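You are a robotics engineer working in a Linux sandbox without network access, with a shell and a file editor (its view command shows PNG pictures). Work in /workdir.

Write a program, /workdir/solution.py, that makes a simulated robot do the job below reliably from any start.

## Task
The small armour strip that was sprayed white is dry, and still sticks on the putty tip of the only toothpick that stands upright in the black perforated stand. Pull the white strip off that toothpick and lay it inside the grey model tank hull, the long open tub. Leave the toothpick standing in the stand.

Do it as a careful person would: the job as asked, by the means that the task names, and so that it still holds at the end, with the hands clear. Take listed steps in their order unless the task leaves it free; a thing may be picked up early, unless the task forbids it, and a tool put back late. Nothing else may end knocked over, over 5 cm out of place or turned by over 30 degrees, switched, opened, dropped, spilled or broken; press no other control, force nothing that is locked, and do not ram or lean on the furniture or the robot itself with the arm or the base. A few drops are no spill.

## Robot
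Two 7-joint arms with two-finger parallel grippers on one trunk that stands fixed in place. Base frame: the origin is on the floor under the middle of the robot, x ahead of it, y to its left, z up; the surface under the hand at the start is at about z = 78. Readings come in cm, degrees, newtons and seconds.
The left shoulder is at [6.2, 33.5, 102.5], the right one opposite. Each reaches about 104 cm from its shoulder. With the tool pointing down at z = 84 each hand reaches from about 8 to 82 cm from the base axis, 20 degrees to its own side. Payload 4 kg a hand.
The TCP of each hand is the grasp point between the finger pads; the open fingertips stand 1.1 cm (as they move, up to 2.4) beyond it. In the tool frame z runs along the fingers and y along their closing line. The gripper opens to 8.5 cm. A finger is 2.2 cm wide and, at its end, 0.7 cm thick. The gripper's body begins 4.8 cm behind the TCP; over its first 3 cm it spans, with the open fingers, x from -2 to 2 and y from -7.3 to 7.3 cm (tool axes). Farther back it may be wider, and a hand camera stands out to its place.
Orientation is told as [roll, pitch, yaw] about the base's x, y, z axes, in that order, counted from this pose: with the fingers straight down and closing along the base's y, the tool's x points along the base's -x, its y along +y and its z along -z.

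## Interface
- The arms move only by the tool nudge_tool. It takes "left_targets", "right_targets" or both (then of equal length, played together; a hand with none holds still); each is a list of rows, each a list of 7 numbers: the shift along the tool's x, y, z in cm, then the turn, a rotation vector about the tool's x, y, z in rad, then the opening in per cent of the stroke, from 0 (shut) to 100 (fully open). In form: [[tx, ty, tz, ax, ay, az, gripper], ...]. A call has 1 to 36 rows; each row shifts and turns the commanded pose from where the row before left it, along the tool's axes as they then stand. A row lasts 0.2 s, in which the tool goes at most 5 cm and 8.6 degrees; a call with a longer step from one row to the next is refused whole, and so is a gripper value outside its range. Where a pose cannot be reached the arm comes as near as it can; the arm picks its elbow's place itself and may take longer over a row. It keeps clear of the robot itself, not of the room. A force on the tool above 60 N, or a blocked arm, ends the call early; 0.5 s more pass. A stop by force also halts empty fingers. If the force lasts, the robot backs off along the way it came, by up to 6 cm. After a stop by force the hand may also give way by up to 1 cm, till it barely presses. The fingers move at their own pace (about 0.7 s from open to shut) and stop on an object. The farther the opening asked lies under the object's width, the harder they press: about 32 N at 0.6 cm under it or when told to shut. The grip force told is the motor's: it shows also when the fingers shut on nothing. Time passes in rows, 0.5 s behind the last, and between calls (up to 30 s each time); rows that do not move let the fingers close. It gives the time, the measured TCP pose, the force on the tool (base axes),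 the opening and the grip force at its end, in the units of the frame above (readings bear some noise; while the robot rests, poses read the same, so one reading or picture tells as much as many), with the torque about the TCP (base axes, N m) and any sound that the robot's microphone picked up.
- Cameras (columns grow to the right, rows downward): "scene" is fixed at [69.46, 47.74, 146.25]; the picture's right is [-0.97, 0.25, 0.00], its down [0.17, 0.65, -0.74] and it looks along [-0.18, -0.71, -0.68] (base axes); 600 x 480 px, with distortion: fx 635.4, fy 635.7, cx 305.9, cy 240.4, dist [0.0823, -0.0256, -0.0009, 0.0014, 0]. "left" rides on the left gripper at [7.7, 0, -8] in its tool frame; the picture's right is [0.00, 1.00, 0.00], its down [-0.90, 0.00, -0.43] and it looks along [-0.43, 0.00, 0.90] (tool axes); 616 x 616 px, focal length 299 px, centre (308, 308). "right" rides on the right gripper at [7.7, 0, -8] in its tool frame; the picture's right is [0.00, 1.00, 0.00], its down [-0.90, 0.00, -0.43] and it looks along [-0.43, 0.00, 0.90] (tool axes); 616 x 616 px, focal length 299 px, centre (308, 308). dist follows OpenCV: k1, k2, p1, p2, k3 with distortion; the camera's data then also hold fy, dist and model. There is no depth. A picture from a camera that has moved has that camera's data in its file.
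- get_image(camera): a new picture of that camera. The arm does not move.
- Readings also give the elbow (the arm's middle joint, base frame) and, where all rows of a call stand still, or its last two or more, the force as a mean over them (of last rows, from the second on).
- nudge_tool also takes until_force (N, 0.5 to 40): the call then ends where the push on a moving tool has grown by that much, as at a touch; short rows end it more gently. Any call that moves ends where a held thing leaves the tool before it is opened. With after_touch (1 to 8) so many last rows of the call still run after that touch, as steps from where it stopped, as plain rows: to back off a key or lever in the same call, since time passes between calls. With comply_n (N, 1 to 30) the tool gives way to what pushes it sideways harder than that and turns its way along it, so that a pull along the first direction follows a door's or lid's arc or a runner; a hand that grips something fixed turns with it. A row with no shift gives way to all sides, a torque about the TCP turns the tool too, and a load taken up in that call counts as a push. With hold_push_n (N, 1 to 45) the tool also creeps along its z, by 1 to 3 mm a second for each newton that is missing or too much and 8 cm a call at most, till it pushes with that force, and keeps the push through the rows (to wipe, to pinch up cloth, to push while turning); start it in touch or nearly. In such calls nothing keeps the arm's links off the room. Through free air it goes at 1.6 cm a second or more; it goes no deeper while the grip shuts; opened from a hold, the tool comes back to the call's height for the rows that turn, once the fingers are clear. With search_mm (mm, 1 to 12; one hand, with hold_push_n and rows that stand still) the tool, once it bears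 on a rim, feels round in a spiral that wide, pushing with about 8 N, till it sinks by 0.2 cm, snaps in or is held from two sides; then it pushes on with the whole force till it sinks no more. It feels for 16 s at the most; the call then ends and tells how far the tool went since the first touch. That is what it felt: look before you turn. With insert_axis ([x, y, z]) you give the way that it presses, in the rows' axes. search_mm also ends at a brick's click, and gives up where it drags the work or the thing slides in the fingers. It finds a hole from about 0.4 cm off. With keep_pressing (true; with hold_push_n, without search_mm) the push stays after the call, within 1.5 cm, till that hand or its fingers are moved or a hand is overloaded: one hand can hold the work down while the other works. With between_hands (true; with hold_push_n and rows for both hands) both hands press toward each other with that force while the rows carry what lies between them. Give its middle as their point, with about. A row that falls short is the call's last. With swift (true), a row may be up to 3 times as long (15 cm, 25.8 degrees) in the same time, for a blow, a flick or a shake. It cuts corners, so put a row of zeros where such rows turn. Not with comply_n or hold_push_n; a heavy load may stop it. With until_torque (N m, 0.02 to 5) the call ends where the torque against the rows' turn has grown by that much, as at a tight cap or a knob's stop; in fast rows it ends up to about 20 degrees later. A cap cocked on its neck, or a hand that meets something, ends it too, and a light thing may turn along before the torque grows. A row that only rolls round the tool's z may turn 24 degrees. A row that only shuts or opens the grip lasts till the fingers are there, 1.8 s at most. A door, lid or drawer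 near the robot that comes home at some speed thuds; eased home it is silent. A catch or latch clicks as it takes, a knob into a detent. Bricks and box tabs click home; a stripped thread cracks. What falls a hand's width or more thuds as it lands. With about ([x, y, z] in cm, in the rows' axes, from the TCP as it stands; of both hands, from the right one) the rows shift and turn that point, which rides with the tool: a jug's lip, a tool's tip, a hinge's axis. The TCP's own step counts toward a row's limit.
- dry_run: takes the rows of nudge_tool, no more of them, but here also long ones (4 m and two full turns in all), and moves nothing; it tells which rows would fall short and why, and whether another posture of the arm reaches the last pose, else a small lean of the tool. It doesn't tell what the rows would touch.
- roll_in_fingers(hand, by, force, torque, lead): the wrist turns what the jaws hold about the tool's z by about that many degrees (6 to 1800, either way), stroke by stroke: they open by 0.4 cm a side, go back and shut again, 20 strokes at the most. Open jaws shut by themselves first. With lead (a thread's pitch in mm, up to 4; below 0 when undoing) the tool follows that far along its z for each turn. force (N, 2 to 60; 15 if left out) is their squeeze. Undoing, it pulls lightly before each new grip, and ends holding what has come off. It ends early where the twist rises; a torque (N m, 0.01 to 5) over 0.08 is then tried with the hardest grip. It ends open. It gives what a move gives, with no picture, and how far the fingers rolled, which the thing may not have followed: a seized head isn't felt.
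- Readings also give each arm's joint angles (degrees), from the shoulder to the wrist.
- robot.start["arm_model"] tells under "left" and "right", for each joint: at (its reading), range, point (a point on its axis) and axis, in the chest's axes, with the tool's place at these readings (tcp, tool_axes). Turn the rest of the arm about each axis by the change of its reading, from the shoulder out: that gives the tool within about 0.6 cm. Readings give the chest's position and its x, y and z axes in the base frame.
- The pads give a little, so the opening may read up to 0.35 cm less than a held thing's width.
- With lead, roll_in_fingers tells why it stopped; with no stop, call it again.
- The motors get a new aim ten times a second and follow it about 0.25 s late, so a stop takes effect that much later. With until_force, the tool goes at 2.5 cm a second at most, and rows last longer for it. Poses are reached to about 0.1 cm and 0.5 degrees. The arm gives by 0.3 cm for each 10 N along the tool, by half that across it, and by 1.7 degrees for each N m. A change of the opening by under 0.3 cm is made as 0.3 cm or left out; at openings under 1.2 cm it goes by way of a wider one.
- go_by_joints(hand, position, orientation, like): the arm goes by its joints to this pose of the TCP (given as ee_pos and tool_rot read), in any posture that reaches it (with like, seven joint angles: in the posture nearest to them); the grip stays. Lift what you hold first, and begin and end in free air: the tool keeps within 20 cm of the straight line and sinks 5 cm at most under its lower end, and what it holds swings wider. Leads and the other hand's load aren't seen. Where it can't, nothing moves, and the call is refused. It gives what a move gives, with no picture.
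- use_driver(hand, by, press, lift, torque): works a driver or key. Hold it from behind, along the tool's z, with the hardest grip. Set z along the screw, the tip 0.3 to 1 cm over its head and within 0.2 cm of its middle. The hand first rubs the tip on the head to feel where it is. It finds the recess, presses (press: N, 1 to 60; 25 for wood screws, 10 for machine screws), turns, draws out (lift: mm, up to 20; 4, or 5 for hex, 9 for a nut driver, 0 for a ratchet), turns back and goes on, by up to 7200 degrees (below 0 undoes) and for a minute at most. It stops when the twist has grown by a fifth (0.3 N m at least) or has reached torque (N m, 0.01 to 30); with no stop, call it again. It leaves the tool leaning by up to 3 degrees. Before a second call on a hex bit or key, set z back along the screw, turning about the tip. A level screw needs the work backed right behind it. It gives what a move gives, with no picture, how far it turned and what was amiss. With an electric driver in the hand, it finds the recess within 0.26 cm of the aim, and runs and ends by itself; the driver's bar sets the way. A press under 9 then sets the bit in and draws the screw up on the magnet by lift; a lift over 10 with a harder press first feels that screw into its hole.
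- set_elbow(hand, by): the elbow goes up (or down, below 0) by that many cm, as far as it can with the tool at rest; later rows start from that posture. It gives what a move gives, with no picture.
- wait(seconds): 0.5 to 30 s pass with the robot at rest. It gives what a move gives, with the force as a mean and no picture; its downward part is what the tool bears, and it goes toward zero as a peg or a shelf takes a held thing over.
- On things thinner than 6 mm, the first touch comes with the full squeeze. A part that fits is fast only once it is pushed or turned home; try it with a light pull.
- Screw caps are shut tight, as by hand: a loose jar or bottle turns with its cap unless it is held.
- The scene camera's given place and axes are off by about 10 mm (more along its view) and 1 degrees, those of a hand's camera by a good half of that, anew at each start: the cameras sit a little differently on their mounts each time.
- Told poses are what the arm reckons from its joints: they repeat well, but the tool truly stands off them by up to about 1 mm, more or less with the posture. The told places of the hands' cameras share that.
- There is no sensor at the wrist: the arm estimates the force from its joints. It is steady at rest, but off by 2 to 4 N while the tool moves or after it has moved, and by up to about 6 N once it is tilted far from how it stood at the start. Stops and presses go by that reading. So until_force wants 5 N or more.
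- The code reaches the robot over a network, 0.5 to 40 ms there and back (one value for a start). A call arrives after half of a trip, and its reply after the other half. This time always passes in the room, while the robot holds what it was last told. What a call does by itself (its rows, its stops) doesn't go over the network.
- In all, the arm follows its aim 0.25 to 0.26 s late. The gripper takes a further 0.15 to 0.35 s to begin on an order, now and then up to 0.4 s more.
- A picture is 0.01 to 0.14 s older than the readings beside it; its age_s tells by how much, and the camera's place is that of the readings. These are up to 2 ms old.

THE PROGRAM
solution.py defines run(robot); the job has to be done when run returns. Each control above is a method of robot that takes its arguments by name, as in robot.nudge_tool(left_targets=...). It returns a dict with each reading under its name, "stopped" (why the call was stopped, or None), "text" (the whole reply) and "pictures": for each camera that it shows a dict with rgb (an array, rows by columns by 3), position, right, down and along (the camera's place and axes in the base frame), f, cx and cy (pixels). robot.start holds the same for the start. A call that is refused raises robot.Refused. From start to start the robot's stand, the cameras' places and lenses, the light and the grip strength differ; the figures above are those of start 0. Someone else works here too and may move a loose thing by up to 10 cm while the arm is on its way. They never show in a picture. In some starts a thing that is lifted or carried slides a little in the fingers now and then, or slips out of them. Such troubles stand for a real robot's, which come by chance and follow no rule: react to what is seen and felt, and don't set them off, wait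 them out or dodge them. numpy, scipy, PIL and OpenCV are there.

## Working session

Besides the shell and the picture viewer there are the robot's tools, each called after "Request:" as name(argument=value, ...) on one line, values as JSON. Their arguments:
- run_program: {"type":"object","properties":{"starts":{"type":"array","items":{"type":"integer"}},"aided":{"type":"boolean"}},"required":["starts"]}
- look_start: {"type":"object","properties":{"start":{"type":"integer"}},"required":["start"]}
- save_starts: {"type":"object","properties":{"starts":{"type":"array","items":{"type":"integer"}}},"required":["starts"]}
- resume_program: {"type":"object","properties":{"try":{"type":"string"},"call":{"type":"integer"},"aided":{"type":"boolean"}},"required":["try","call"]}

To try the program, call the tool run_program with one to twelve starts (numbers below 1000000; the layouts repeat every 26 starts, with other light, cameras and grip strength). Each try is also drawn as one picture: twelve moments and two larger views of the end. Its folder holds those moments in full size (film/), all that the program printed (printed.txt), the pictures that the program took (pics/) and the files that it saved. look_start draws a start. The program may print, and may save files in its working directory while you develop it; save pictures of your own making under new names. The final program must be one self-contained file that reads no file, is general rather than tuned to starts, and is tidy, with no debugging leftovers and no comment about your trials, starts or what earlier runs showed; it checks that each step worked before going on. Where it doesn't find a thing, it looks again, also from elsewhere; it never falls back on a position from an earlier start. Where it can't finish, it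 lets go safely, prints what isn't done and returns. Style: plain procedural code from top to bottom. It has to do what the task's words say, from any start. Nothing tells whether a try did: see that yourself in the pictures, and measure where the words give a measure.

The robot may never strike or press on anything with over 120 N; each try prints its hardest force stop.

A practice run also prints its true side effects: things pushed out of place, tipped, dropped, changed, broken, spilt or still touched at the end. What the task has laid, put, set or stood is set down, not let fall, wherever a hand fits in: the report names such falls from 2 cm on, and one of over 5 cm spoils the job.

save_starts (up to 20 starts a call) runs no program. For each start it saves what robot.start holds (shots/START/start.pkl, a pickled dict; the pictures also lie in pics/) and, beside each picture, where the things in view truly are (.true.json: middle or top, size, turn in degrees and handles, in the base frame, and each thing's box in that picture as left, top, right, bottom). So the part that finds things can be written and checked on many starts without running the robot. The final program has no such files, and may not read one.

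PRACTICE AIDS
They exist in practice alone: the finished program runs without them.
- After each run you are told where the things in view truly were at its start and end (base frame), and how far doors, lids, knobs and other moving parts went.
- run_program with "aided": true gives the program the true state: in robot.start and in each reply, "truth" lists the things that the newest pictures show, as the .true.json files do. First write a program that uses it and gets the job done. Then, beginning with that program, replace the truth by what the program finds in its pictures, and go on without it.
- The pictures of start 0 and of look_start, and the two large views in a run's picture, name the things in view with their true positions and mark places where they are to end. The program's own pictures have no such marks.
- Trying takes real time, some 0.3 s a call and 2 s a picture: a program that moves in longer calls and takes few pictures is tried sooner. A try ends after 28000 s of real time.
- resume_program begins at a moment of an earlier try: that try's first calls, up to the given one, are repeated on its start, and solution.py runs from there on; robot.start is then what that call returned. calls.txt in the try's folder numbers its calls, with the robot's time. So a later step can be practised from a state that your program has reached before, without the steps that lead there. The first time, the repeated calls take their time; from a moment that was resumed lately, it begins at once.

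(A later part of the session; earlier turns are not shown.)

Request:
run_program(starts=[52,53,54,55,56,57,58,59,60,61,62,63])

```text
start 52: the program ran to its end; ended at 127 s after 84 calls; force stops 0; side effects: none; picture: runs/067_start52/film.png
truly, at the start (base frame, cm): toothpick with putty middle [74.5, -21.9, 81.3], turned -10.0 degrees; airbrush trigger middle [60.5, -4.7, 92.0], turned to -0.0 degrees (shut 0.0, open 22.0); airbrush middle [59.1, -5.5, 90.8], turned -134.0 degrees; airbrush needle stop middle [54.5, -10.5, 93.9], turned to 0.0 degrees (shut 0.0, open 270.0); model stowage box middle [56.0, 20.0, 79.0], turned -80.0 degrees; model tank hull middle [68.0, 12.4, 79.6], turned -90.0 degrees; mixing cup middle [64.0, 23.5, 80.0], turned -90.0 degrees; toothpick with putty middle [64.9, 1.1, 78.3], turned 59.0 degrees; long side armour plate middle [55.3, 26.9, 78.2], turned -84.0 degrees; small bent armour plate middle [67.4, -0.9, 78.5], turned 59.0 degrees; paint jar cap middle [72.0, 24.5, 82.6], turned -98.0 degrees; mixing cup middle [63.0, 29.5, 80.0], turned -90.0 degrees; airbrush holder middle [57.7, -8.6, 85.2], turned -90.0 degrees; paint jar middle [72.0, 24.5, 80.5], turned -98.0 degrees; paint jar cap middle [73.2, 30.3, 82.6], turned -86.0 degrees; short side armour plate middle [56.3, 34.7, 78.2], turned -98.0 degrees
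truly, at the end (base frame, cm): toothpick with putty middle [74.5, -21.9, 81.3], turned -12.0 degrees; model tank hull middle [68.0, 12.4, 79.6], turned -90.0 degrees; painted armour strip middle [67.4, 11.0, 78.5], turned -85.0 degrees; airbrush trigger middle [60.5, -4.7, 92.0], turned to -0.0 degrees (shut 0.0, open 22.0); airbrush middle [59.1, -5.5, 90.8], turned -134.0 degrees; toothpick with putty middle [64.9, 1.1, 78.3], turned 59.0 degrees; paint jar cap middle [72.0, 24.5, 82.6], turned -98.0 degrees; mixing cup middle [64.0, 23.5, 80.0], turned -90.0 degrees; small bent armour plate middle [67.4, -0.9, 78.5], turned 59.0 degrees; paint jar middle [72.0, 24.5, 80.5], turned -98.0 degrees; model stowage box middle [56.0, 20.0, 79.0], turned -80.0 degrees; paint jar cap middle [73.2, 30.3, 82.6], turned -86.0 degrees; mixing cup middle [63.0, 29.5, 80.0], turned -90.0 degrees; airbrush needle stop middle [54.5, -10.5, 93.9], turned to 0.0 degrees (shut 0.0, open 270.0); paint jar middle [73.2, 30.3, 80.5], turned -86.0 degrees; long side armour plate middle [55.3, 26.9, 78.2], turned -84.0 degrees
truly, parts that move: airbrush trigger turns from 0 (shut) to 22 (open) degrees: -0 at the start, -0 to -0 on the way, -0 at the end; airbrush needle stop turns from 0 (shut) to 270 (open) degrees: 0 at the start, 0 to 0 on the way, 0 at the end; pressure knob turns from 0 (shut) to 300 (open) degrees: 150 at the start, 150 to 150 on the way, 150 at the end; shaker cup slides from 0 (shut) to 4 (open) mm: -0 at the start, -0 to -0 on the way, -0 at the end; compressor switch turns from -12 (shut) to 12 (open) degrees: 12 at the start, 12 to 12 on the way, 12 at the end; turntable platter turns from 0 (shut) to 360 (open) degrees: 0 at the start, 0 to 0 on the way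, 0 at the end; extractor switch turns from -12 (shut) to 12 (open) degrees: -12 at the start, -12 to -12 on the way, -12 at the end
The strip lies in the hull.

start 53: the program ran to its end; ended at 124 s after 84 calls; force stops 0; side effects: none; picture: runs/067_start53/film.png
truly, at the start (base frame, cm): toothpick with putty middle [74.5, -16.9, 81.3], turned -10.0 degrees; airbrush needle stop middle [54.5, -5.5, 93.9], turned to 0.0 degrees (shut 0.0, open 270.0); braided air hose middle [57.3, -28.0, 79.9]; airbrush trigger middle [60.5, 0.3, 92.0], turned to -0.0 degrees (shut 0.0, open 22.0); airbrush middle [59.1, -0.5, 90.8], turned -134.0 degrees; airbrush cup lid middle [63.0, -17.5, 78.5], turned -90.0 degrees; model stowage box middle [56.0, 25.0, 79.0], turned -80.0 degrees; painted armour strip middle [73.4, -16.6, 84.3], turned -10.0 degrees; spray-out pot middle [73.0, -28.0, 82.3], turned -90.0 degrees; long side armour plate middle [55.3, 31.9, 78.2], turned -84.0 degrees; airbrush holder middle [57.7, -3.6, 85.2], turned -90.0 degrees; mixing cup middle [64.0, 28.5, 80.0], turned -90.0 degrees; pressure knob middle [64.5, -58.0, 91.6], turned to 150.0 degrees (shut 0.0, open 300.0); perforated parts stand middle [72.0, -14.4, 79.2], turned -90.0 degrees; toothpick with putty middle [64.9, 6.1, 78.3], turned 59.0 degrees; model tank hull middle [68.0, 17.4, 79.6], turned -90.0 degrees
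truly, at the end (base frame, cm): toothpick with putty middle [74.4, -16.9, 81.3], turned -11.0 degrees; painted armour strip middle [66.9, 15.4, 78.5], turned -77.0 degrees; model tank hull middle [68.1, 17.4, 79.6], turned -90.0 degrees; airbrush trigger middle [60.5, 0.3, 92.0], turned to -0.0 degrees (shut 0.0, open 22.0); airbrush middle [59.1, -0.5, 90.8], turned -134.0 degrees; toothpick with putty middle [64.9, 6.1, 78.3], turned 59.0 degrees; small bent armour plate middle [67.4, 4.1, 78.5], turned 59.0 degrees; paint jar cap middle [72.0, 29.5, 82.6], turned -98.0 degrees; mixing cup middle [64.0, 28.5, 80.0], turned -90.0 degrees; model stowage box middle [56.0, 25.0, 79.0], turned -80.0 degrees; paint jar middle [72.0, 29.5, 80.5], turned -98.0 degrees; airbrush needle stop middle [54.5, -5.5, 93.9], turned to 0.0 degrees (shut 0.0, open 270.0); mixing cup middle [63.0, 34.5, 80.0], turned -90.0 degrees; paint jar cap middle [73.2, 35.3, 82.6], turned -86.0 degrees; long side armour plate middle [55.3, 31.9, 78.2], turned -84.0 degrees; airbrush holder middle [57.7, -3.6, 85.2], turned -90.0 degrees
truly, parts that move: airbrush needle stop turns from 0 (shut) to 270 (open) degrees: 0 at the start, 0 to 0 on the way, 0 at the end; airbrush trigger turns from 0 (shut) to 22 (open) degrees: -0 at the start, -0 to -0 on the way, -0 at the end; pressure knob turns from 0 (shut) to 300 (open) degrees: 150 at the start, 150 to 150 on the way, 150 at the end; compressor switch turns from -12 (shut) to 12 (open) degrees: 12 at the start, 12 to 12 on the way, 12 at the end; shaker cup slides from 0 (shut) to 4 (open) mm: -0 at the start, -0 to -0 on the way, -0 at the end; turntable platter turns from 0 (shut) to 360 (open) degrees: 0 at the start, 0 to 0 on the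 way, 0 at the end; extractor switch turns from -12 (shut) to 12 (open) degrees: -12 at the start, -12 to -12 on the way, -12 at the end
The strip lies in the hull.

start 54: the program ran to its end; ended at 123 s after 84 calls; force stops 0; side effects: none; picture: runs/067_start54/film.png
truly, at the start (base frame, cm): toothpick with putty middle [69.5, -16.9, 81.3], turned -10.0 degrees; airbrush trigger middle [55.5, 0.4, 92.0], turned to -0.0 degrees (shut 0.0, open 22.0); airbrush needle stop middle [49.5, -5.5, 93.9], turned to 0.0 degrees (shut 0.0, open 270.0); airbrush middle [54.1, -0.5, 90.8], turned -134.0 degrees; braided air hose middle [52.3, -28.0, 79.9]; model stowage box middle [51.0, 25.0, 79.0], turned -80.0 degrees; model tank hull middle [63.0, 17.4, 79.6], turned -90.0 degrees; mixing cup middle [59.0, 28.5, 80.0], turned -90.0 degrees; airbrush cup lid middle [58.0, -17.5, 78.5], turned -90.0 degrees; painted armour strip middle [68.4, -16.6, 84.3], turned -10.0 degrees; paint jar cap middle [67.0, 29.5, 82.6], turned -98.0 degrees; toothpick with putty middle [59.9, 6.1, 78.3], turned 59.0 degrees; long side armour plate middle [50.3, 31.9, 78.2], turned -84.0 degrees; spray-out pot middle [68.0, -28.0, 82.3], turned -90.0 degrees; small bent armour plate middle [62.4, 4.1, 78.5], turned 59.0 degrees; mixing cup middle [58.0, 34.5, 80.0], turned -90.0 degrees
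truly, at the end (base frame, cm): toothpick with putty middle [69.5, -16.9, 81.3], turned -11.0 degrees; model tank hull middle [63.0, 17.4, 79.6], turned -90.0 degrees; painted armour strip middle [62.4, 15.6, 78.5], turned -85.0 degrees; airbrush trigger middle [55.5, 0.4, 92.0], turned to -0.0 degrees (shut 0.0, open 22.0); airbrush middle [54.1, -0.5, 90.8], turned -134.0 degrees; toothpick with putty middle [59.9, 6.1, 78.3], turned 59.0 degrees; paint jar cap middle [67.0, 29.5, 82.6], turned -98.0 degrees; small bent armour plate middle [62.4, 4.1, 78.5], turned 59.0 degrees; mixing cup middle [59.0, 28.5, 80.0], turned -90.0 degrees; paint jar middle [67.0, 29.5, 80.5], turned -98.0 degrees; model stowage box middle [51.0, 25.0, 79.0], turned -80.0 degrees; paint jar cap middle [68.2, 35.3, 82.6], turned -86.0 degrees; mixing cup middle [58.0, 34.5, 80.0], turned -90.0 degrees; airbrush needle stop middle [49.5, -5.5, 93.9], turned to 0.0 degrees (shut 0.0, open 270.0); paint jar middle [68.2, 35.3, 80.5], turned -86.0 degrees; long side armour plate middle [50.3, 31.9, 78.2], turned -84.0 degrees
truly, parts that move: airbrush trigger turns from 0 (shut) to 22 (open) degrees: -0 at the start, -0 to -0 on the way, -0 at the end; airbrush needle stop turns from 0 (shut) to 270 (open) degrees: 0 at the start, 0 to 0 on the way, 0 at the end; pressure knob turns from 0 (shut) to 300 (open) degrees: 150 at the start, 150 to 150 on the way, 150 at the end; shaker cup slides from 0 (shut) to 4 (open) mm: -0 at the start, -0 to -0 on the way, -0 at the end; compressor switch turns from -12 (shut) to 12 (open) degrees: 12 at the start, 12 to 12 on the way, 12 at the end; turntable platter turns from 0 (shut) to 360 (open) degrees: 0 at the start, 0 to 0 on the way, 0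 at the end; extractor switch turns from -12 (shut) to 12 (open) degrees: -12 at the start, -12 to -12 on the way, -12 at the end
The strip lies in the hull.

start 55: the program ran to its end; ended at 123 s after 84 calls; force stops 0; side effects: none; picture: runs/067_start55/film.png
truly, at the start (base frame, cm): toothpick with putty middle [74.5, -21.9, 81.3], turned -10.0 degrees; airbrush needle stop middle [54.5, -10.5, 93.9], turned to 0.0 degrees (shut 0.0, open 270.0); airbrush trigger middle [60.5, -4.6, 92.0], turned to -0.0 degrees (shut 0.0, open 22.0); airbrush middle [59.1, -5.5, 90.8], turned -134.0 degrees; model stowage box middle [56.0, 20.0, 79.0], turned -80.0 degrees; long side armour plate middle [55.3, 26.9, 78.2], turned -84.0 degrees; mixing cup middle [64.0, 23.5, 80.0], turned -90.0 degrees; mixing cup middle [63.0, 29.5, 80.0], turned -90.0 degrees; model tank hull middle [68.0, 12.4, 79.6], turned -90.0 degrees; short side armour plate middle [56.3, 34.7, 78.2], turned -98.0 degrees; toothpick with putty middle [64.9, 1.1, 78.3], turned 59.0 degrees; braided air hose middle [57.3, -33.0, 79.9]; paint jar cap middle [72.0, 24.5, 82.6], turned -98.0 degrees; airbrush holder middle [57.7, -8.5, 85.2], turned -90.0 degrees; small bent armour plate middle [67.4, -0.9, 78.5], turned 59.0 degrees; mixing cup middle [64.5, 35.5, 80.0], turned -90.0 degrees
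truly, at the end (base frame, cm): toothpick with putty middle [74.5, -21.8, 81.3], turned -12.0 degrees; painted armour strip middle [67.6, 10.4, 78.5], turned -89.0 degrees; model tank hull middle [68.0, 12.4, 79.6], turned -90.0 degrees; airbrush trigger middle [60.5, -4.6, 92.0], turned to -0.0 degrees (shut 0.0, open 22.0); airbrush middle [59.1, -5.5, 90.8], turned -134.0 degrees; toothpick with putty middle [64.9, 1.1, 78.3], turned 59.0 degrees; small bent armour plate middle [67.4, -0.9, 78.5], turned 59.0 degrees; paint jar cap middle [72.0, 24.5, 82.6], turned -98.0 degrees; mixing cup middle [64.0, 23.5, 80.0], turned -90.0 degrees; model stowage box middle [56.0, 20.0, 79.0], turned -80.0 degrees; paint jar middle [72.0, 24.5, 80.5], turned -98.0 degrees; paint jar cap middle [73.2, 30.3, 82.6], turned -86.0 degrees; mixing cup middle [63.0, 29.5, 80.0], turned -90.0 degrees; airbrush needle stop middle [54.5, -10.5, 93.9], turned to 0.0 degrees (shut 0.0, open 270.0); paint jar middle [73.2, 30.3, 80.5], turned -86.0 degrees; long side armour plate middle [55.3, 26.9, 78.2], turned -84.0 degrees
truly, parts that move: airbrush needle stop turns from 0 (shut) to 270 (open) degrees: 0 at the start, 0 to 0 on the way, 0 at the end; airbrush trigger turns from 0 (shut) to 22 (open) degrees: -0 at the start, -0 to -0 on the way, -0 at the end; pressure knob turns from 0 (shut) to 300 (open) degrees: 150 at the start, 150 to 150 on the way, 150 at the end; shaker cup slides from 0 (shut) to 4 (open) mm: -0 at the start, -0 to -0 on the way, -0 at the end; turntable platter turns from 0 (shut) to 360 (open) degrees: 0 at the start, 0 to 0 on the way, 0 at the end; extractor switch turns from -12 (shut) to 12 (open) degrees: -12 at the start, -12 to -12 on the way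, -12 at the end
The strip lies in the hull.

start 56: the program ran to its end; ended at 203 s after 140 calls; force stops 0; side effects: none; picture: runs/067_start56/film.png
truly, at the start (base frame, cm): toothpick with putty middle [74.5, -16.9, 81.3], turned -10.0 degrees; airbrush needle stop middle [54.5, -5.5, 93.9], turned to 0.0 degrees (shut 0.0, open 270.0); airbrush trigger middle [60.5, 0.3, 92.0], turned to -0.0 degrees (shut 0.0, open 22.0); airbrush middle [59.1, -0.5, 90.8], turned -134.0 degrees; braided air hose middle [57.3, -28.0, 79.9]; airbrush holder middle [57.7, -3.6, 85.2], turned -90.0 degrees; airbrush cup lid middle [63.0, -17.5, 78.5], turned -90.0 degrees; model stowage box middle [56.0, 25.0, 79.0], turned -80.0 degrees; painted armour strip middle [73.4, -16.6, 84.3], turned -10.0 degrees; toothpick with putty middle [64.9, 6.1, 78.3], turned 59.0 degrees; long side armour plate middle [55.3, 31.9, 78.2], turned -84.0 degrees; perforated parts stand middle [72.0, -14.4, 79.2], turned -90.0 degrees; mixing cup middle [64.0, 28.5, 80.0], turned -90.0 degrees; spray-out pot middle [73.0, -28.0, 82.3], turned -90.0 degrees; model tank hull middle [68.0, 17.4, 79.6], turned -90.0 degrees; small bent armour plate middle [67.4, 4.1, 78.5], turned 59.0 degrees
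truly, at the end (base frame, cm): toothpick with putty middle [74.5, -16.9, 81.3], turned -10.0 degrees; painted armour strip middle [67.6, 15.4, 78.5], turned -87.0 degrees; model tank hull middle [68.0, 17.4, 79.6], turned -90.0 degrees; airbrush trigger middle [60.5, 0.3, 92.0], turned to -0.0 degrees (shut 0.0, open 22.0); airbrush middle [59.1, -0.5, 90.8], turned -134.0 degrees; toothpick with putty middle [64.9, 6.1, 78.3], turned 59.0 degrees; small bent armour plate middle [67.4, 4.1, 78.5], turned 59.0 degrees; paint jar cap middle [72.0, 29.5, 82.6], turned -98.0 degrees; mixing cup middle [64.0, 28.5, 80.0], turned -90.0 degrees; model stowage box middle [56.0, 25.0, 79.0], turned -80.0 degrees; paint jar middle [72.0, 29.5, 80.5], turned -98.0 degrees; airbrush needle stop middle [54.5, -5.5, 93.9], turned to 0.0 degrees (shut 0.0, open 270.0); mixing cup middle [63.0, 34.5, 80.0], turned -90.0 degrees; paint jar cap middle [73.2, 35.3, 82.6], turned -86.0 degrees; long side armour plate middle [55.3, 31.9, 78.2], turned -84.0 degrees; airbrush holder middle [57.7, -3.6, 85.2], turned -90.0 degrees
truly, parts that move: airbrush needle stop turns from 0 (shut) to 270 (open) degrees: 0 at the start, 0 to 0 on the way, 0 at the end; airbrush trigger turns from 0 (shut) to 22 (open) degrees: -0 at the start, -0 to -0 on the way, -0 at the end; pressure knob turns from 0 (shut) to 300 (open) degrees: 150 at the start, 150 to 150 on the way, 150 at the end; compressor switch turns from -12 (shut) to 12 (open) degrees: 12 at the start, 12 to 12 on the way, 12 at the end; shaker cup slides from 0 (shut) to 4 (open) mm: -0 at the start, -0 to -0 on the way, -0 at the end; turntable platter turns from 0 (shut) to 360 (open) degrees: 0 at the start, 0 to 0 on the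 way, 0 at the end; extractor switch turns from -12 (shut) to 12 (open) degrees: -12 at the start, -12 to -12 on the way, -12 at the end
The strip lies in the hull.

start 57: the program ran to its end; ended at 126 s after 84 calls; force stops 0; side effects: none; picture: runs/067_start57/film.png
truly, at the start (base frame, cm): toothpick with putty middle [69.5, -16.9, 81.3], turned -10.0 degrees; airbrush trigger middle [55.5, 0.4, 92.0], turned to -0.0 degrees (shut 0.0, open 22.0); airbrush middle [54.1, -0.5, 90.8], turned -134.0 degrees; airbrush needle stop middle [49.5, -5.5, 93.9], turned to 0.0 degrees (shut 0.0, open 270.0); model stowage box middle [51.0, 25.0, 79.0], turned -80.0 degrees; model tank hull middle [63.0, 17.4, 79.6], turned -90.0 degrees; braided air hose middle [52.3, -28.0, 79.9]; mixing cup middle [59.0, 28.5, 80.0], turned -90.0 degrees; paint jar cap middle [67.0, 29.5, 82.6], turned -98.0 degrees; toothpick with putty middle [59.9, 6.1, 78.3], turned 59.0 degrees; long side armour plate middle [50.3, 31.9, 78.2], turned -84.0 degrees; mixing cup middle [58.0, 34.5, 80.0], turned -90.0 degrees; small bent armour plate middle [62.4, 4.1, 78.5], turned 59.0 degrees; paint jar middle [67.0, 29.5, 80.5], turned -98.0 degrees; airbrush cup lid middle [58.0, -17.5, 78.5], turned -90.0 degrees; paint jar cap middle [68.2, 35.3, 82.6], turned -86.0 degrees
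truly, at the end (base frame, cm): toothpick with putty middle [69.5, -16.9, 81.3], turned -10.0 degrees; model tank hull middle [63.0, 17.5, 79.6], turned -90.0 degrees; painted armour strip middle [62.1, 16.0, 78.5], turned -111.0 degrees; airbrush trigger middle [55.5, 0.4, 92.0], turned to -0.0 degrees (shut 0.0, open 22.0); airbrush middle [54.1, -0.5, 90.8], turned -134.0 degrees; toothpick with putty middle [59.9, 6.1, 78.3], turned 59.0 degrees; paint jar cap middle [67.0, 29.5, 82.6], turned -98.0 degrees; mixing cup middle [59.0, 28.5, 80.0], turned -90.0 degrees; small bent armour plate middle [62.4, 4.1, 78.5], turned 59.0 degrees; paint jar middle [67.0, 29.5, 80.5], turned -98.0 degrees; model stowage box middle [51.0, 25.0, 79.0], turned -80.0 degrees; paint jar cap middle [68.2, 35.3, 82.6], turned -86.0 degrees; mixing cup middle [58.0, 34.5, 80.0], turned -90.0 degrees; paint jar middle [68.2, 35.3, 80.5], turned -86.0 degrees; long side armour plate middle [50.3, 31.9, 78.2], turned -84.0 degrees; airbrush needle stop middle [49.5, -5.5, 93.9], turned to 0.0 degrees (shut 0.0, open 270.0)
truly, parts that move: airbrush trigger turns from 0 (shut) to 22 (open) degrees: -0 at the start, -0 to -0 on the way, -0 at the end; airbrush needle stop turns from 0 (shut) to 270 (open) degrees: 0 at the start, 0 to 0 on the way, 0 at the end; pressure knob turns from 0 (shut) to 300 (open) degrees: 150 at the start, 150 to 150 on the way, 150 at the end; compressor switch turns from -12 (shut) to 12 (open) degrees: 12 at the start, 12 to 12 on the way, 12 at the end; shaker cup slides from 0 (shut) to 4 (open) mm: -0 at the start, -0 to -0 on the way, -0 at the end; turntable platter turns from 0 (shut) to 360 (open) degrees: 0 at the start, 0 to 0 on the way,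 0 at the end; extractor switch turns from -12 (shut) to 12 (open) degrees: -12 at the start, -12 to -12 on the way, -12 at the end
The strip lies in the hull.

start 58: the program ran to its end; ended at 125 s after 86 calls; force stops 0; side effects: none; picture: runs/067_start58/film.png
truly, at the start (base frame, cm): toothpick with putty middle [74.5, -21.9, 81.3], turned -10.0 degrees; airbrush needle stop middle [54.5, -10.5, 93.9], turned to 0.0 degrees (shut 0.0, open 270.0); braided air hose middle [57.3, -33.0, 79.9]; airbrush trigger middle [60.5, -4.7, 92.0], turned to -0.0 degrees (shut 0.0, open 22.0); airbrush middle [59.1, -5.5, 90.8], turned -134.0 degrees; airbrush cup lid middle [63.0, -22.5, 78.5], turned -90.0 degrees; airbrush holder middle [57.7, -8.6, 85.2], turned -90.0 degrees; painted armour strip middle [73.4, -21.6, 84.3], turned -10.0 degrees; model stowage box middle [56.0, 20.0, 79.0], turned -80.0 degrees; spray-out pot middle [73.0, -33.0, 82.3], turned -90.0 degrees; perforated parts stand middle [72.0, -19.4, 79.2], turned -90.0 degrees; long side armour plate middle [55.3, 26.9, 78.2], turned -84.0 degrees; mixing cup middle [64.0, 23.5, 80.0], turned -90.0 degrees; model tank hull middle [68.0, 12.4, 79.6], turned -90.0 degrees; toothpick with putty middle [64.9, 1.1, 78.3], turned 59.0 degrees; mixing cup middle [63.0, 29.5, 80.0], turned -90.0 degrees
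truly, at the end (base frame, cm): toothpick with putty middle [74.4, -21.8, 81.3], turned -15.0 degrees; painted armour strip middle [67.3, 10.1, 78.5], turned -112.0 degrees; model tank hull middle [68.1, 12.4, 79.6], turned -90.0 degrees; airbrush trigger middle [60.5, -4.7, 92.0], turned to -0.0 degrees (shut 0.0, open 22.0); airbrush middle [59.1, -5.5, 90.8], turned -134.0 degrees; toothpick with putty middle [64.9, 1.1, 78.3], turned 59.0 degrees; small bent armour plate middle [67.4, -0.9, 78.5], turned 59.0 degrees; paint jar cap middle [72.0, 24.5, 82.6], turned -98.0 degrees; mixing cup middle [64.0, 23.5, 80.0], turned -90.0 degrees; model stowage box middle [56.0, 20.0, 79.0], turned -80.0 degrees; paint jar middle [72.0, 24.5, 80.5], turned -98.0 degrees; airbrush needle stop middle [54.5, -10.5, 93.9], turned to 0.0 degrees (shut 0.0, open 270.0); mixing cup middle [63.0, 29.5, 80.0], turned -90.0 degrees; paint jar cap middle [73.2, 30.3, 82.6], turned -86.0 degrees; long side armour plate middle [55.3, 26.9, 78.2], turned -84.0 degrees; paint jar middle [73.2, 30.3, 80.5], turned -86.0 degrees
truly, parts that move: airbrush needle stop turns from 0 (shut) to 270 (open) degrees: 0 at the start, 0 to 0 on the way, 0 at the end; airbrush trigger turns from 0 (shut) to 22 (open) degrees: -0 at the start, -0 to -0 on the way, -0 at the end; pressure knob turns from 0 (shut) to 300 (open) degrees: 150 at the start, 150 to 150 on the way, 150 at the end; shaker cup slides from 0 (shut) to 4 (open) mm: -0 at the start, -0 to -0 on the way, -0 at the end; turntable platter turns from 0 (shut) to 360 (open) degrees: 0 at the start, 0 to 0 on the way, 0 at the end; extractor switch turns from -12 (shut) to 12 (open) degrees: -12 at the start, -12 to -12 on the way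, -12 at the end
The strip lies in the hull.

start 59: the program ran to its end; ended at 125 s after 84 calls; force stops 0; side effects: none; picture: runs/067_start59/film.png
truly, at the start (base frame, cm): toothpick with putty middle [74.5, -16.9, 81.3], turned -10.0 degrees; airbrush needle stop middle [54.5, -5.5, 93.9], turned to 0.0 degrees (shut 0.0, open 270.0); airbrush trigger middle [60.5, 0.3, 92.0], turned to -0.0 degrees (shut 0.0, open 22.0); airbrush middle [59.1, -0.5, 90.8], turned -134.0 degrees; braided air hose middle [57.3, -28.0, 79.9]; model stowage box middle [56.0, 25.0, 79.0], turned -80.0 degrees; airbrush cup lid middle [63.0, -17.5, 78.5], turned -90.0 degrees; long side armour plate middle [55.3, 31.9, 78.2], turned -84.0 degrees; mixing cup middle [64.0, 28.5, 80.0], turned -90.0 degrees; pressure knob middle [64.5, -58.0, 91.6], turned to 150.0 degrees (shut 0.0, open 300.0); spray-out pot middle [73.0, -28.0, 82.3], turned -90.0 degrees; airbrush holder middle [57.7, -3.6, 85.2], turned -90.0 degrees; painted armour strip middle [73.4, -16.6, 84.3], turned -10.0 degrees; toothpick with putty middle [64.9, 6.1, 78.3], turned 59.0 degrees; model tank hull middle [68.0, 17.4, 79.6], turned -90.0 degrees; mixing cup middle [63.0, 34.5, 80.0], turned -90.0 degrees
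truly, at the end (base frame, cm): toothpick with putty middle [74.4, -16.9, 81.3], turned -12.0 degrees; painted armour strip middle [67.4, 15.1, 78.5], turned -90.0 degrees; model tank hull middle [68.1, 17.4, 79.6], turned -90.0 degrees; airbrush trigger middle [60.5, 0.3, 92.0], turned to -0.0 degrees (shut 0.0, open 22.0); airbrush middle [59.1, -0.5, 90.8], turned -134.0 degrees; toothpick with putty middle [64.9, 6.1, 78.3], turned 59.0 degrees; small bent armour plate middle [67.4, 4.1, 78.5], turned 59.0 degrees; paint jar cap middle [72.0, 29.5, 82.6], turned -98.0 degrees; mixing cup middle [64.0, 28.5, 80.0], turned -90.0 degrees; model stowage box middle [56.0, 25.0, 79.0], turned -80.0 degrees; paint jar middle [72.0, 29.5, 80.5], turned -98.0 degrees; airbrush needle stop middle [54.5, -5.5, 93.9], turned to 0.0 degrees (shut 0.0, open 270.0); mixing cup middle [63.0, 34.5, 80.0], turned -90.0 degrees; paint jar cap middle [73.2, 35.3, 82.6], turned -86.0 degrees; long side armour plate middle [55.3, 31.9, 78.2], turned -84.0 degrees; airbrush holder middle [57.7, -3.6, 85.2], turned -90.0 degrees
truly, parts that move: airbrush needle stop turns from 0 (shut) to 270 (open) degrees: 0 at the start, 0 to 0 on the way, 0 at the end; airbrush trigger turns from 0 (shut) to 22 (open) degrees: -0 at the start, -0 to -0 on the way, -0 at the end; pressure knob turns from 0 (shut) to 300 (open) degrees: 150 at the start, 150 to 150 on the way, 150 at the end; shaker cup slides from 0 (shut) to 4 (open) mm: -0 at the start, -0 to -0 on the way, -0 at the end; turntable platter turns from 0 (shut) to 360 (open) degrees: 0 at the start, 0 to 0 on the way, 0 at the end; extractor switch turns from -12 (shut) to 12 (open) degrees: -12 at the start, -12 to -12 on the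 way, -12 at the end
The strip lies in the hull.

start 60: the program ran to its end; ended at 125 s after 84 calls; force stops 0; side effects: none; picture: runs/067_start60/film.png
truly, at the start (base frame, cm): toothpick with putty middle [69.5, -16.9, 81.3], turned -10.0 degrees; airbrush needle stop middle [49.5, -5.5, 93.9], turned to 0.0 degrees (shut 0.0, open 270.0); airbrush trigger middle [55.5, 0.4, 92.0], turned to -0.0 degrees (shut 0.0, open 22.0); airbrush middle [54.1, -0.5, 90.8], turned -134.0 degrees; braided air hose middle [52.3, -28.0, 79.9]; model stowage box middle [51.0, 25.0, 79.0], turned -80.0 degrees; airbrush holder middle [52.7, -3.6, 85.2], turned -90.0 degrees; toothpick with putty middle [59.9, 6.1, 78.3], turned 59.0 degrees; small bent armour plate middle [62.4, 4.1, 78.5], turned 59.0 degrees; model tank hull middle [63.0, 17.4, 79.6], turned -90.0 degrees; mixing cup middle [59.0, 28.5, 80.0], turned -90.0 degrees; long side armour plate middle [50.3, 31.9, 78.2], turned -84.0 degrees; airbrush cup lid middle [58.0, -17.5, 78.5], turned -90.0 degrees; paint jar cap middle [67.0, 29.5, 82.6], turned -98.0 degrees; mixing cup middle [58.0, 34.5, 80.0], turned -90.0 degrees; painted armour strip middle [68.4, -16.6, 84.3], turned -10.0 degrees
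truly, at the end (base frame, cm): toothpick with putty middle [69.5, -16.9, 81.3], turned -10.0 degrees; painted armour strip middle [61.8, 15.8, 78.6], turned -63.0 degrees; model tank hull middle [63.0, 17.4, 79.6], turned -90.0 degrees; airbrush trigger middle [55.5, 0.4, 92.0], turned to -0.0 degrees (shut 0.0, open 22.0); airbrush middle [54.1, -0.5, 90.8], turned -134.0 degrees; toothpick with putty middle [59.9, 6.1, 78.3], turned 59.0 degrees; paint jar cap middle [67.0, 29.5, 82.6], turned -98.0 degrees; small bent armour plate middle [62.4, 4.1, 78.5], turned 59.0 degrees; mixing cup middle [59.0, 28.5, 80.0], turned -90.0 degrees; paint jar middle [67.0, 29.5, 80.5], turned -98.0 degrees; model stowage box middle [51.0, 25.0, 79.0], turned -80.0 degrees; paint jar cap middle [68.2, 35.3, 82.6], turned -86.0 degrees; mixing cup middle [58.0, 34.5, 80.0], turned -90.0 degrees; airbrush needle stop middle [49.5, -5.5, 93.9], turned to 0.0 degrees (shut 0.0, open 270.0); paint jar middle [68.2, 35.3, 80.5], turned -86.0 degrees; long side armour plate middle [50.3, 31.9, 78.2], turned -84.0 degrees
truly, parts that move: airbrush needle stop turns from 0 (shut) to 270 (open) degrees: 0 at the start, 0 to 0 on the way, 0 at the end; airbrush trigger turns from 0 (shut) to 22 (open) degrees: -0 at the start, -0 to -0 on the way, -0 at the end; pressure knob turns from 0 (shut) to 300 (open) degrees: 150 at the start, 150 to 150 on the way, 150 at the end; shaker cup slides from 0 (shut) to 4 (open) mm: -0 at the start, -0 to -0 on the way, -0 at the end; turntable platter turns from 0 (shut) to 360 (open) degrees: 0 at the start, 0 to 0 on the way, 0 at the end; extractor switch turns from -12 (shut) to 12 (open) degrees: -12 at the start, -12 to -12 on the way,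 -12 at the end
The strip lies in the hull.

start 61: the program ran to its end; ended at 124 s after 84 calls; force stops 0; side effects: none; picture: runs/067_start61/film.png
truly, at the start (base frame, cm): toothpick with putty middle [74.5, -21.9, 81.3], turned -10.0 degrees; airbrush needle stop middle [54.5, -10.5, 93.9], turned to 0.0 degrees (shut 0.0, open 270.0); airbrush trigger middle [60.5, -4.7, 92.0], turned to -0.0 degrees (shut 0.0, open 22.0); airbrush middle [59.1, -5.5, 90.8], turned -134.0 degrees; braided air hose middle [57.3, -33.0, 79.9]; airbrush cup lid middle [63.0, -22.5, 78.5], turned -90.0 degrees; airbrush holder middle [57.7, -8.6, 85.2], turned -90.0 degrees; painted armour strip middle [73.4, -21.6, 84.3], turned -10.0 degrees; model stowage box middle [56.0, 20.0, 79.0], turned -80.0 degrees; spray-out pot middle [73.0, -33.0, 82.3], turned -90.0 degrees; perforated parts stand middle [72.0, -19.4, 79.2], turned -90.0 degrees; toothpick with putty middle [64.9, 1.1, 78.3], turned 59.0 degrees; long side armour plate middle [55.3, 26.9, 78.2], turned -84.0 degrees; mixing cup middle [64.0, 23.5, 80.0], turned -90.0 degrees; model tank hull middle [68.0, 12.4, 79.6], turned -90.0 degrees; small bent armour plate middle [67.4, -0.9, 78.5], turned 59.0 degrees
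truly, at the end (base frame, cm): toothpick with putty middle [74.5, -21.9, 81.3], turned -11.0 degrees; painted armour strip middle [67.1, 10.3, 78.5], turned -102.0 degrees; model tank hull middle [68.0, 12.4, 79.6], turned -90.0 degrees; airbrush trigger middle [60.5, -4.7, 92.0], turned to -0.0 degrees (shut 0.0, open 22.0); airbrush middle [59.1, -5.5, 90.8], turned -134.0 degrees; toothpick with putty middle [64.9, 1.1, 78.3], turned 59.0 degrees; small bent armour plate middle [67.4, -0.9, 78.5], turned 59.0 degrees; paint jar cap middle [72.0, 24.5, 82.6], turned -98.0 degrees; mixing cup middle [64.0, 23.5, 80.0], turned -90.0 degrees; model stowage box middle [56.0, 20.0, 79.0], turned -80.0 degrees; paint jar middle [72.0, 24.5, 80.5], turned -98.0 degrees; paint jar cap middle [73.2, 30.3, 82.6], turned -86.0 degrees; mixing cup middle [63.0, 29.5, 80.0], turned -90.0 degrees; airbrush needle stop middle [54.5, -10.5, 93.9], turned to 0.0 degrees (shut 0.0, open 270.0); paint jar middle [73.2, 30.3, 80.5], turned -86.0 degrees; long side armour plate middle [55.3, 26.9, 78.2], turned -84.0 degrees
truly, parts that move: airbrush needle stop turns from 0 (shut) to 270 (open) degrees: 0 at the start, 0 to 0 on the way, 0 at the end; airbrush trigger turns from 0 (shut) to 22 (open) degrees: -0 at the start, -0 to -0 on the way, -0 at the end; pressure knob turns from 0 (shut) to 300 (open) degrees: 150 at the start, 150 to 150 on the way, 150 at the end; shaker cup slides from 0 (shut) to 4 (open) mm: -0 at the start, -0 to -0 on the way, -0 at the end; compressor switch turns from -12 (shut) to 12 (open) degrees: 12 at the start, 12 to 12 on the way, 12 at the end; turntable platter turns from 0 (shut) to 360 (open) degrees: 0 at the start, 0 to 0 on the way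, 0 at the end
The strip lies in the hull.

start 62: the program ran to its end; ended at 125 s after 84 calls; force stops 0; side effects: none; picture: runs/067_start62/film.png
truly, at the start (base frame, cm): toothpick with putty middle [74.5, -16.9, 81.3], turned -10.0 degrees; airbrush trigger middle [60.5, 0.3, 92.0], turned to -0.0 degrees (shut 0.0, open 22.0); airbrush middle [59.1, -0.5, 90.8], turned -134.0 degrees; airbrush needle stop middle [54.5, -5.5, 93.9], turned to 0.0 degrees (shut 0.0, open 270.0); braided air hose middle [57.3, -28.0, 79.9]; model stowage box middle [56.0, 25.0, 79.0], turned -80.0 degrees; model tank hull middle [68.0, 17.4, 79.6], turned -90.0 degrees; mixing cup middle [64.0, 28.5, 80.0], turned -90.0 degrees; toothpick with putty middle [64.9, 6.1, 78.3], turned 59.0 degrees; long side armour plate middle [55.3, 31.9, 78.2], turned -84.0 degrees; small bent armour plate middle [67.4, 4.1, 78.5], turned 59.0 degrees; airbrush holder middle [57.7, -3.6, 85.2], turned -90.0 degrees; paint jar cap middle [72.0, 29.5, 82.6], turned -98.0 degrees; mixing cup middle [63.0, 34.5, 80.0], turned -90.0 degrees; airbrush cup lid middle [63.0, -17.5, 78.5], turned -90.0 degrees; paint jar middle [72.0, 29.5, 80.5], turned -98.0 degrees
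truly, at the end (base frame, cm): toothpick with putty middle [74.5, -16.9, 81.3], turned -11.0 degrees; painted armour strip middle [67.6, 15.3, 78.5], turned -89.0 degrees; model tank hull middle [68.0, 17.4, 79.6], turned -90.0 degrees; airbrush trigger middle [60.5, 0.3, 92.0], turned to -0.0 degrees (shut 0.0, open 22.0); airbrush middle [59.1, -0.5, 90.8], turned -134.0 degrees; toothpick with putty middle [64.9, 6.1, 78.3], turned 59.0 degrees; small bent armour plate middle [67.4, 4.1, 78.5], turned 59.0 degrees; paint jar cap middle [72.0, 29.5, 82.6], turned -98.0 degrees; mixing cup middle [64.0, 28.5, 80.0], turned -90.0 degrees; model stowage box middle [56.0, 25.0, 79.0], turned -80.0 degrees; paint jar middle [72.0, 29.5, 80.5], turned -98.0 degrees; airbrush needle stop middle [54.5, -5.5, 93.9], turned to 0.0 degrees (shut 0.0, open 270.0); mixing cup middle [63.0, 34.5, 80.0], turned -90.0 degrees; paint jar cap middle [73.2, 35.3, 82.6], turned -86.0 degrees; long side armour plate middle [55.3, 31.9, 78.2], turned -84.0 degrees; airbrush holder middle [57.7, -3.6, 85.2], turned -90.0 degrees
truly, parts that move: airbrush trigger turns from 0 (shut) to 22 (open) degrees: -0 at the start, -0 to -0 on the way, -0 at the end; airbrush needle stop turns from 0 (shut) to 270 (open) degrees: 0 at the start, 0 to 0 on the way, 0 at the end; pressure knob turns from 0 (shut) to 300 (open) degrees: 150 at the start, 150 to 150 on the way, 150 at the end; shaker cup slides from 0 (shut) to 4 (open) mm: -0 at the start, -0 to -0 on the way, -0 at the end; turntable platter turns from 0 (shut) to 360 (open) degrees: 0 at the start, 0 to 0 on the way, 0 at the end; extractor switch turns from -12 (shut) to 12 (open) degrees: -12 at the start, -12 to -12 on the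 way, -12 at the end
The strip lies in the hull.

start 63: the program ran to its end; ended at 126 s after 84 calls; force stops 0; side effects: none; picture: runs/067_start63/film.png
truly, at the start (base frame, cm): toothpick with putty middle [69.5, -16.9, 81.3], turned -10.0 degrees; braided air hose middle [52.3, -28.0, 79.9]; airbrush trigger middle [55.5, 0.4, 92.0], turned to -0.0 degrees (shut 0.0, open 22.0); airbrush middle [54.1, -0.5, 90.8], turned -134.0 degrees; airbrush needle stop middle [49.5, -5.5, 93.9], turned to 0.0 degrees (shut 0.0, open 270.0); model stowage box middle [51.0, 25.0, 79.0], turned -80.0 degrees; airbrush cup lid middle [58.0, -17.5, 78.5], turned -90.0 degrees; spray-out pot middle [68.0, -28.0, 82.3], turned -90.0 degrees; painted armour strip middle [68.4, -16.6, 84.3], turned -10.0 degrees; long side armour plate middle [50.3, 31.9, 78.2], turned -84.0 degrees; mixing cup middle [59.0, 28.5, 80.0], turned -90.0 degrees; pressure knob middle [59.5, -58.0, 91.6], turned to 150.0 degrees (shut 0.0, open 300.0); model tank hull middle [63.0, 17.4, 79.6], turned -90.0 degrees; toothpick with putty middle [59.9, 6.1, 78.3], turned 59.0 degrees; plastic test spoon middle [68.3, -39.9, 78.4], turned 2.0 degrees; mixing cup middle [58.0, 34.5, 80.0], turned -90.0 degrees
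truly, at the end (base frame, cm): toothpick with putty middle [69.5, -16.9, 81.3], turned -10.0 degrees; model tank hull middle [63.0, 17.4, 79.6], turned -90.0 degrees; painted armour strip middle [62.3, 16.2, 78.5], turned -102.0 degrees; airbrush trigger middle [55.5, 0.4, 92.0], turned to -0.0 degrees (shut 0.0, open 22.0); airbrush middle [54.1, -0.5, 90.8], turned -134.0 degrees; toothpick with putty middle [59.9, 6.1, 78.3], turned 59.0 degrees; paint jar cap middle [67.0, 29.5, 82.6], turned -98.0 degrees; mixing cup middle [59.0, 28.5, 80.0], turned -90.0 degrees; small bent armour plate middle [62.4, 4.1, 78.5], turned 59.0 degrees; paint jar middle [67.0, 29.5, 80.5], turned -98.0 degrees; model stowage box middle [51.0, 25.0, 79.0], turned -80.0 degrees; paint jar cap middle [68.2, 35.3, 82.6], turned -86.0 degrees; mixing cup middle [58.0, 34.5, 80.0], turned -90.0 degrees; paint jar middle [68.2, 35.3, 80.5], turned -86.0 degrees; airbrush needle stop middle [49.5, -5.5, 93.9], turned to 0.0 degrees (shut 0.0, open 270.0); long side armour plate middle [50.3, 31.9, 78.2], turned -84.0 degrees
truly, parts that move: airbrush trigger turns from 0 (shut) to 22 (open) degrees: -0 at the start, -0 to -0 on the way, -0 at the end; airbrush needle stop turns from 0 (shut) to 270 (open) degrees: 0 at the start, 0 to 0 on the way, 0 at the end; pressure knob turns from 0 (shut) to 300 (open) degrees: 150 at the start, 150 to 150 on the way, 150 at the end; compressor switch turns from -12 (shut) to 12 (open) degrees: 12 at the start, 12 to 12 on the way, 12 at the end; shaker cup slides from 0 (shut) to 4 (open) mm: -0 at the start, -0 to -0 on the way, -0 at the end; turntable platter turns from 0 (shut) to 360 (open) degrees: 0 at the start, 0 to 0 on the way,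 0 at the end; extractor switch turns from -12 (shut) to 12 (open) degrees: -12 at the start, -12 to -12 on the way, -12 at the end
The strip lies in the hull.
```

```bash
cd /workdir && mkdir -p v8 && cp p1_geo.py p2_see.py p3_do.py solution.py v8/ && ls runs/067_start56/pics | tr '\n' ' ' | sed 's/[0-9a-z_]*\.json //g'; echo; awk '{printf "%s:%s%s ", $1,$2,substr($4,1,1)}' runs/067_start56/calls.txt
```

```text
000_left.png 000_right.png 000_scene.png 002_left.png 004_left.png 006_left.png 009_left.png 011_left.png 015_right.png 017_right.png 020_right.png 022_right.png 024_right.png 026_right.png 029_right.png 031_right.png 033_right.png 035_right.png 038_right.png 040_right.png 042_right.png 044_right.png 047_right.png 052_right.png 054_right.png 058_right.png 068_left.png 078_left.png 085_left.png 099_right.png 101_right.png 103_right.png 105_right.png 112_right.png 114_right.png 116_right.png 118_right.png 120_right.png 123_right.png 125_right.png 127_right.png 129_right.png 131_right.png 134_right.png 136_right.png 138_right.png 140_right.png 142_right.png 155_right.png 162_right.png 164_right.png 
1:1.6n 2:1.6g 3:2.9n 4:2.9g 5:4.8n 6:4.8g 7:6.3n 8:6.3g 9:8.4n 10:8.5g 11:16.5n 12:19.8n 13:19.9g 14:21.4n 15:21.4g 16:22.9n 17:22.9g 18:24.4n 19:24.4g 20:26.1n 21:26.1g 22:27.8n 23:27.8g 24:29.4n 25:29.4g 26:30.9n 27:30.9g 28:32.4n 29:32.4g 30:33.9n 31:34.0g 32:35.7n 33:35.7g 34:37.2n 35:37.2g 36:38.9n 37:38.9g 38:40.4n 39:40.4g 40:42.0n 41:42.0g 42:49.5n 43:55.4n 44:55.4g 45:58.3n 46:58.4g 47:60.7n 48:62.1n 49:62.1g 50:63.5n 51:65.2n 52:68.7n 53:71.4n 54:73.3n 55:75.0n 56:76.3n 57:76.3g 58:77.5n 59:79.6n 60:81.5n 61:83.2n 62:84.5n 63:86.2n 64:87.9n 65:87.9g 66:89.0n 67:90.8n 68:92.7n 69:95.4n 70:98.5n 71:98.5g 72:102.6n 73:110.9n 74:112.7n 75:114.4n 76:115.9n 77:117.7n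 78:119.3n 79:121.1n 80:123.9n 81:123.9g 82:125.9n 83:125.9g 84:127.9n 85:127.9g 86:129.8n 87:129.8g 88:131.2n 89:132.9n 90:134.6n 91:138.9n 92:139.0g 93:140.5n 94:140.5g 95:142.0n 96:142.0g 97:143.5n 98:143.5g 99:145.1n 100:145.1g 101:146.9n 102:146.9g 103:148.4n 104:148.4g 105:149.9n 106:149.9g 107:151.5n 108:151.5g 109:153.0n 110:153.0g 111:154.7n 112:154.7g 113:156.4n 114:156.4g 115:158.1n 116:158.1g 117:159.8n 118:159.8g 119:161.5n 120:161.5g 121:171.1n 122:172.7n 123:176.8n 124:179.9n 125:182.2n 126:185.5n 127:187.6n 128:188.7n 129:190.4n 130:191.7n 131:191.7g 132:192.9n 133:195.8n 134:196.7n 135:198.4n 136:199.8n 137:199.8g 138:201.2n 139:201.2g 140:202.8n 
```

View /workdir/runs/067_start56/film.png

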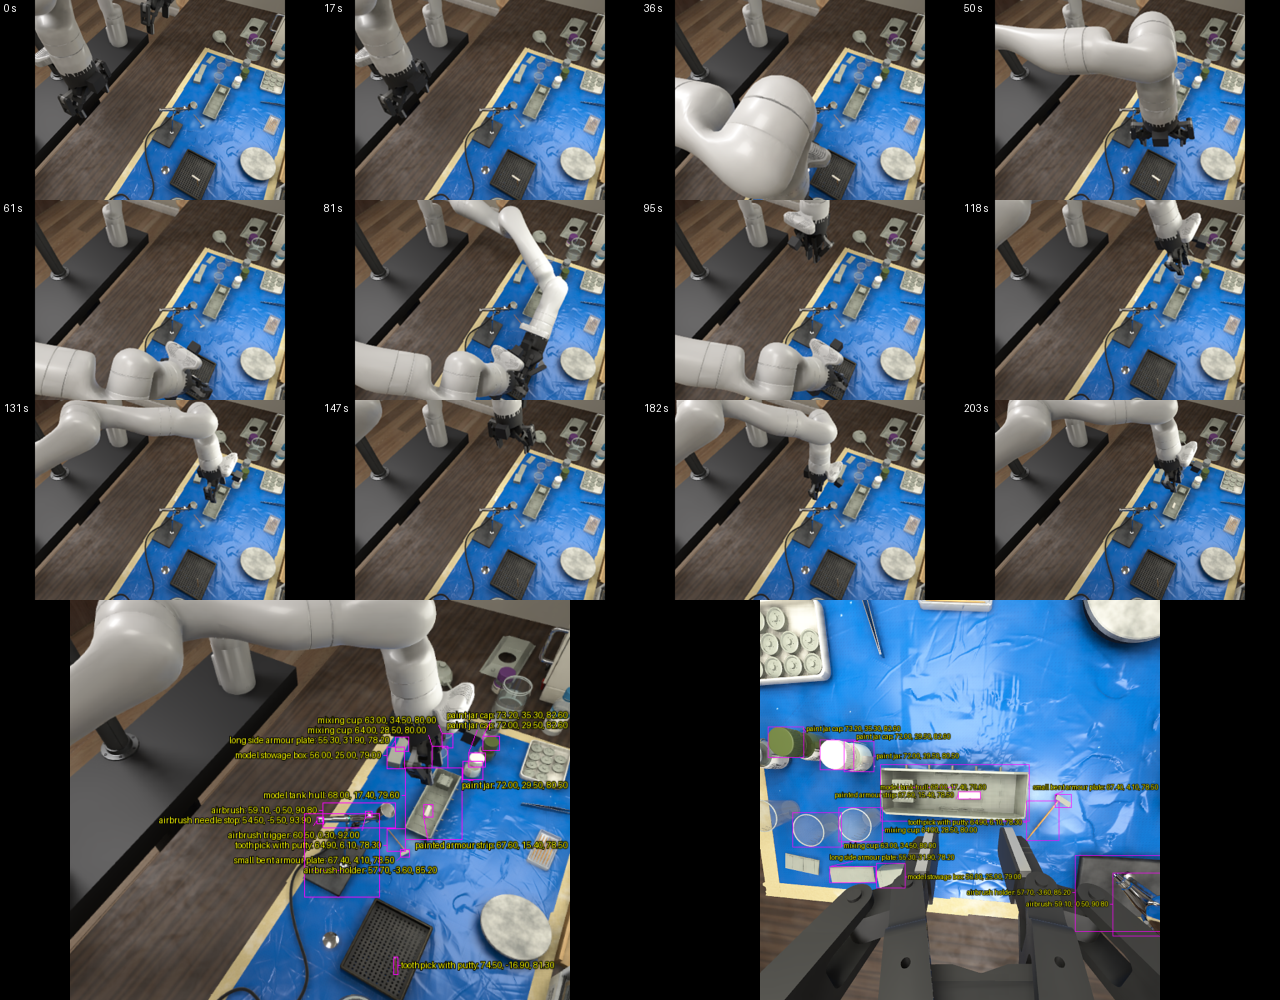

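```bash
cd /workdir && python3 - <<'E'
import cv2,numpy as np,glob
fs=sorted(glob.glob('runs/067_start56/film/*.png'))
ims=[cv2.imread(f) for f in fs]; print(ims[0].shape)
h,w=ims[0].shape[:2]
sel=[ims[i][int(h*.25):int(h*.75),int(w*.5):int(w*.9)] for i in (0,7,9,11)]
cv2.imwrite('m1.png',cv2.resize(np.hstack(sel),None,fx=1.4,fy=1.4,interpolation=cv2.INTER_CUBIC))
E
```

```text
(400, 640, 3)
```

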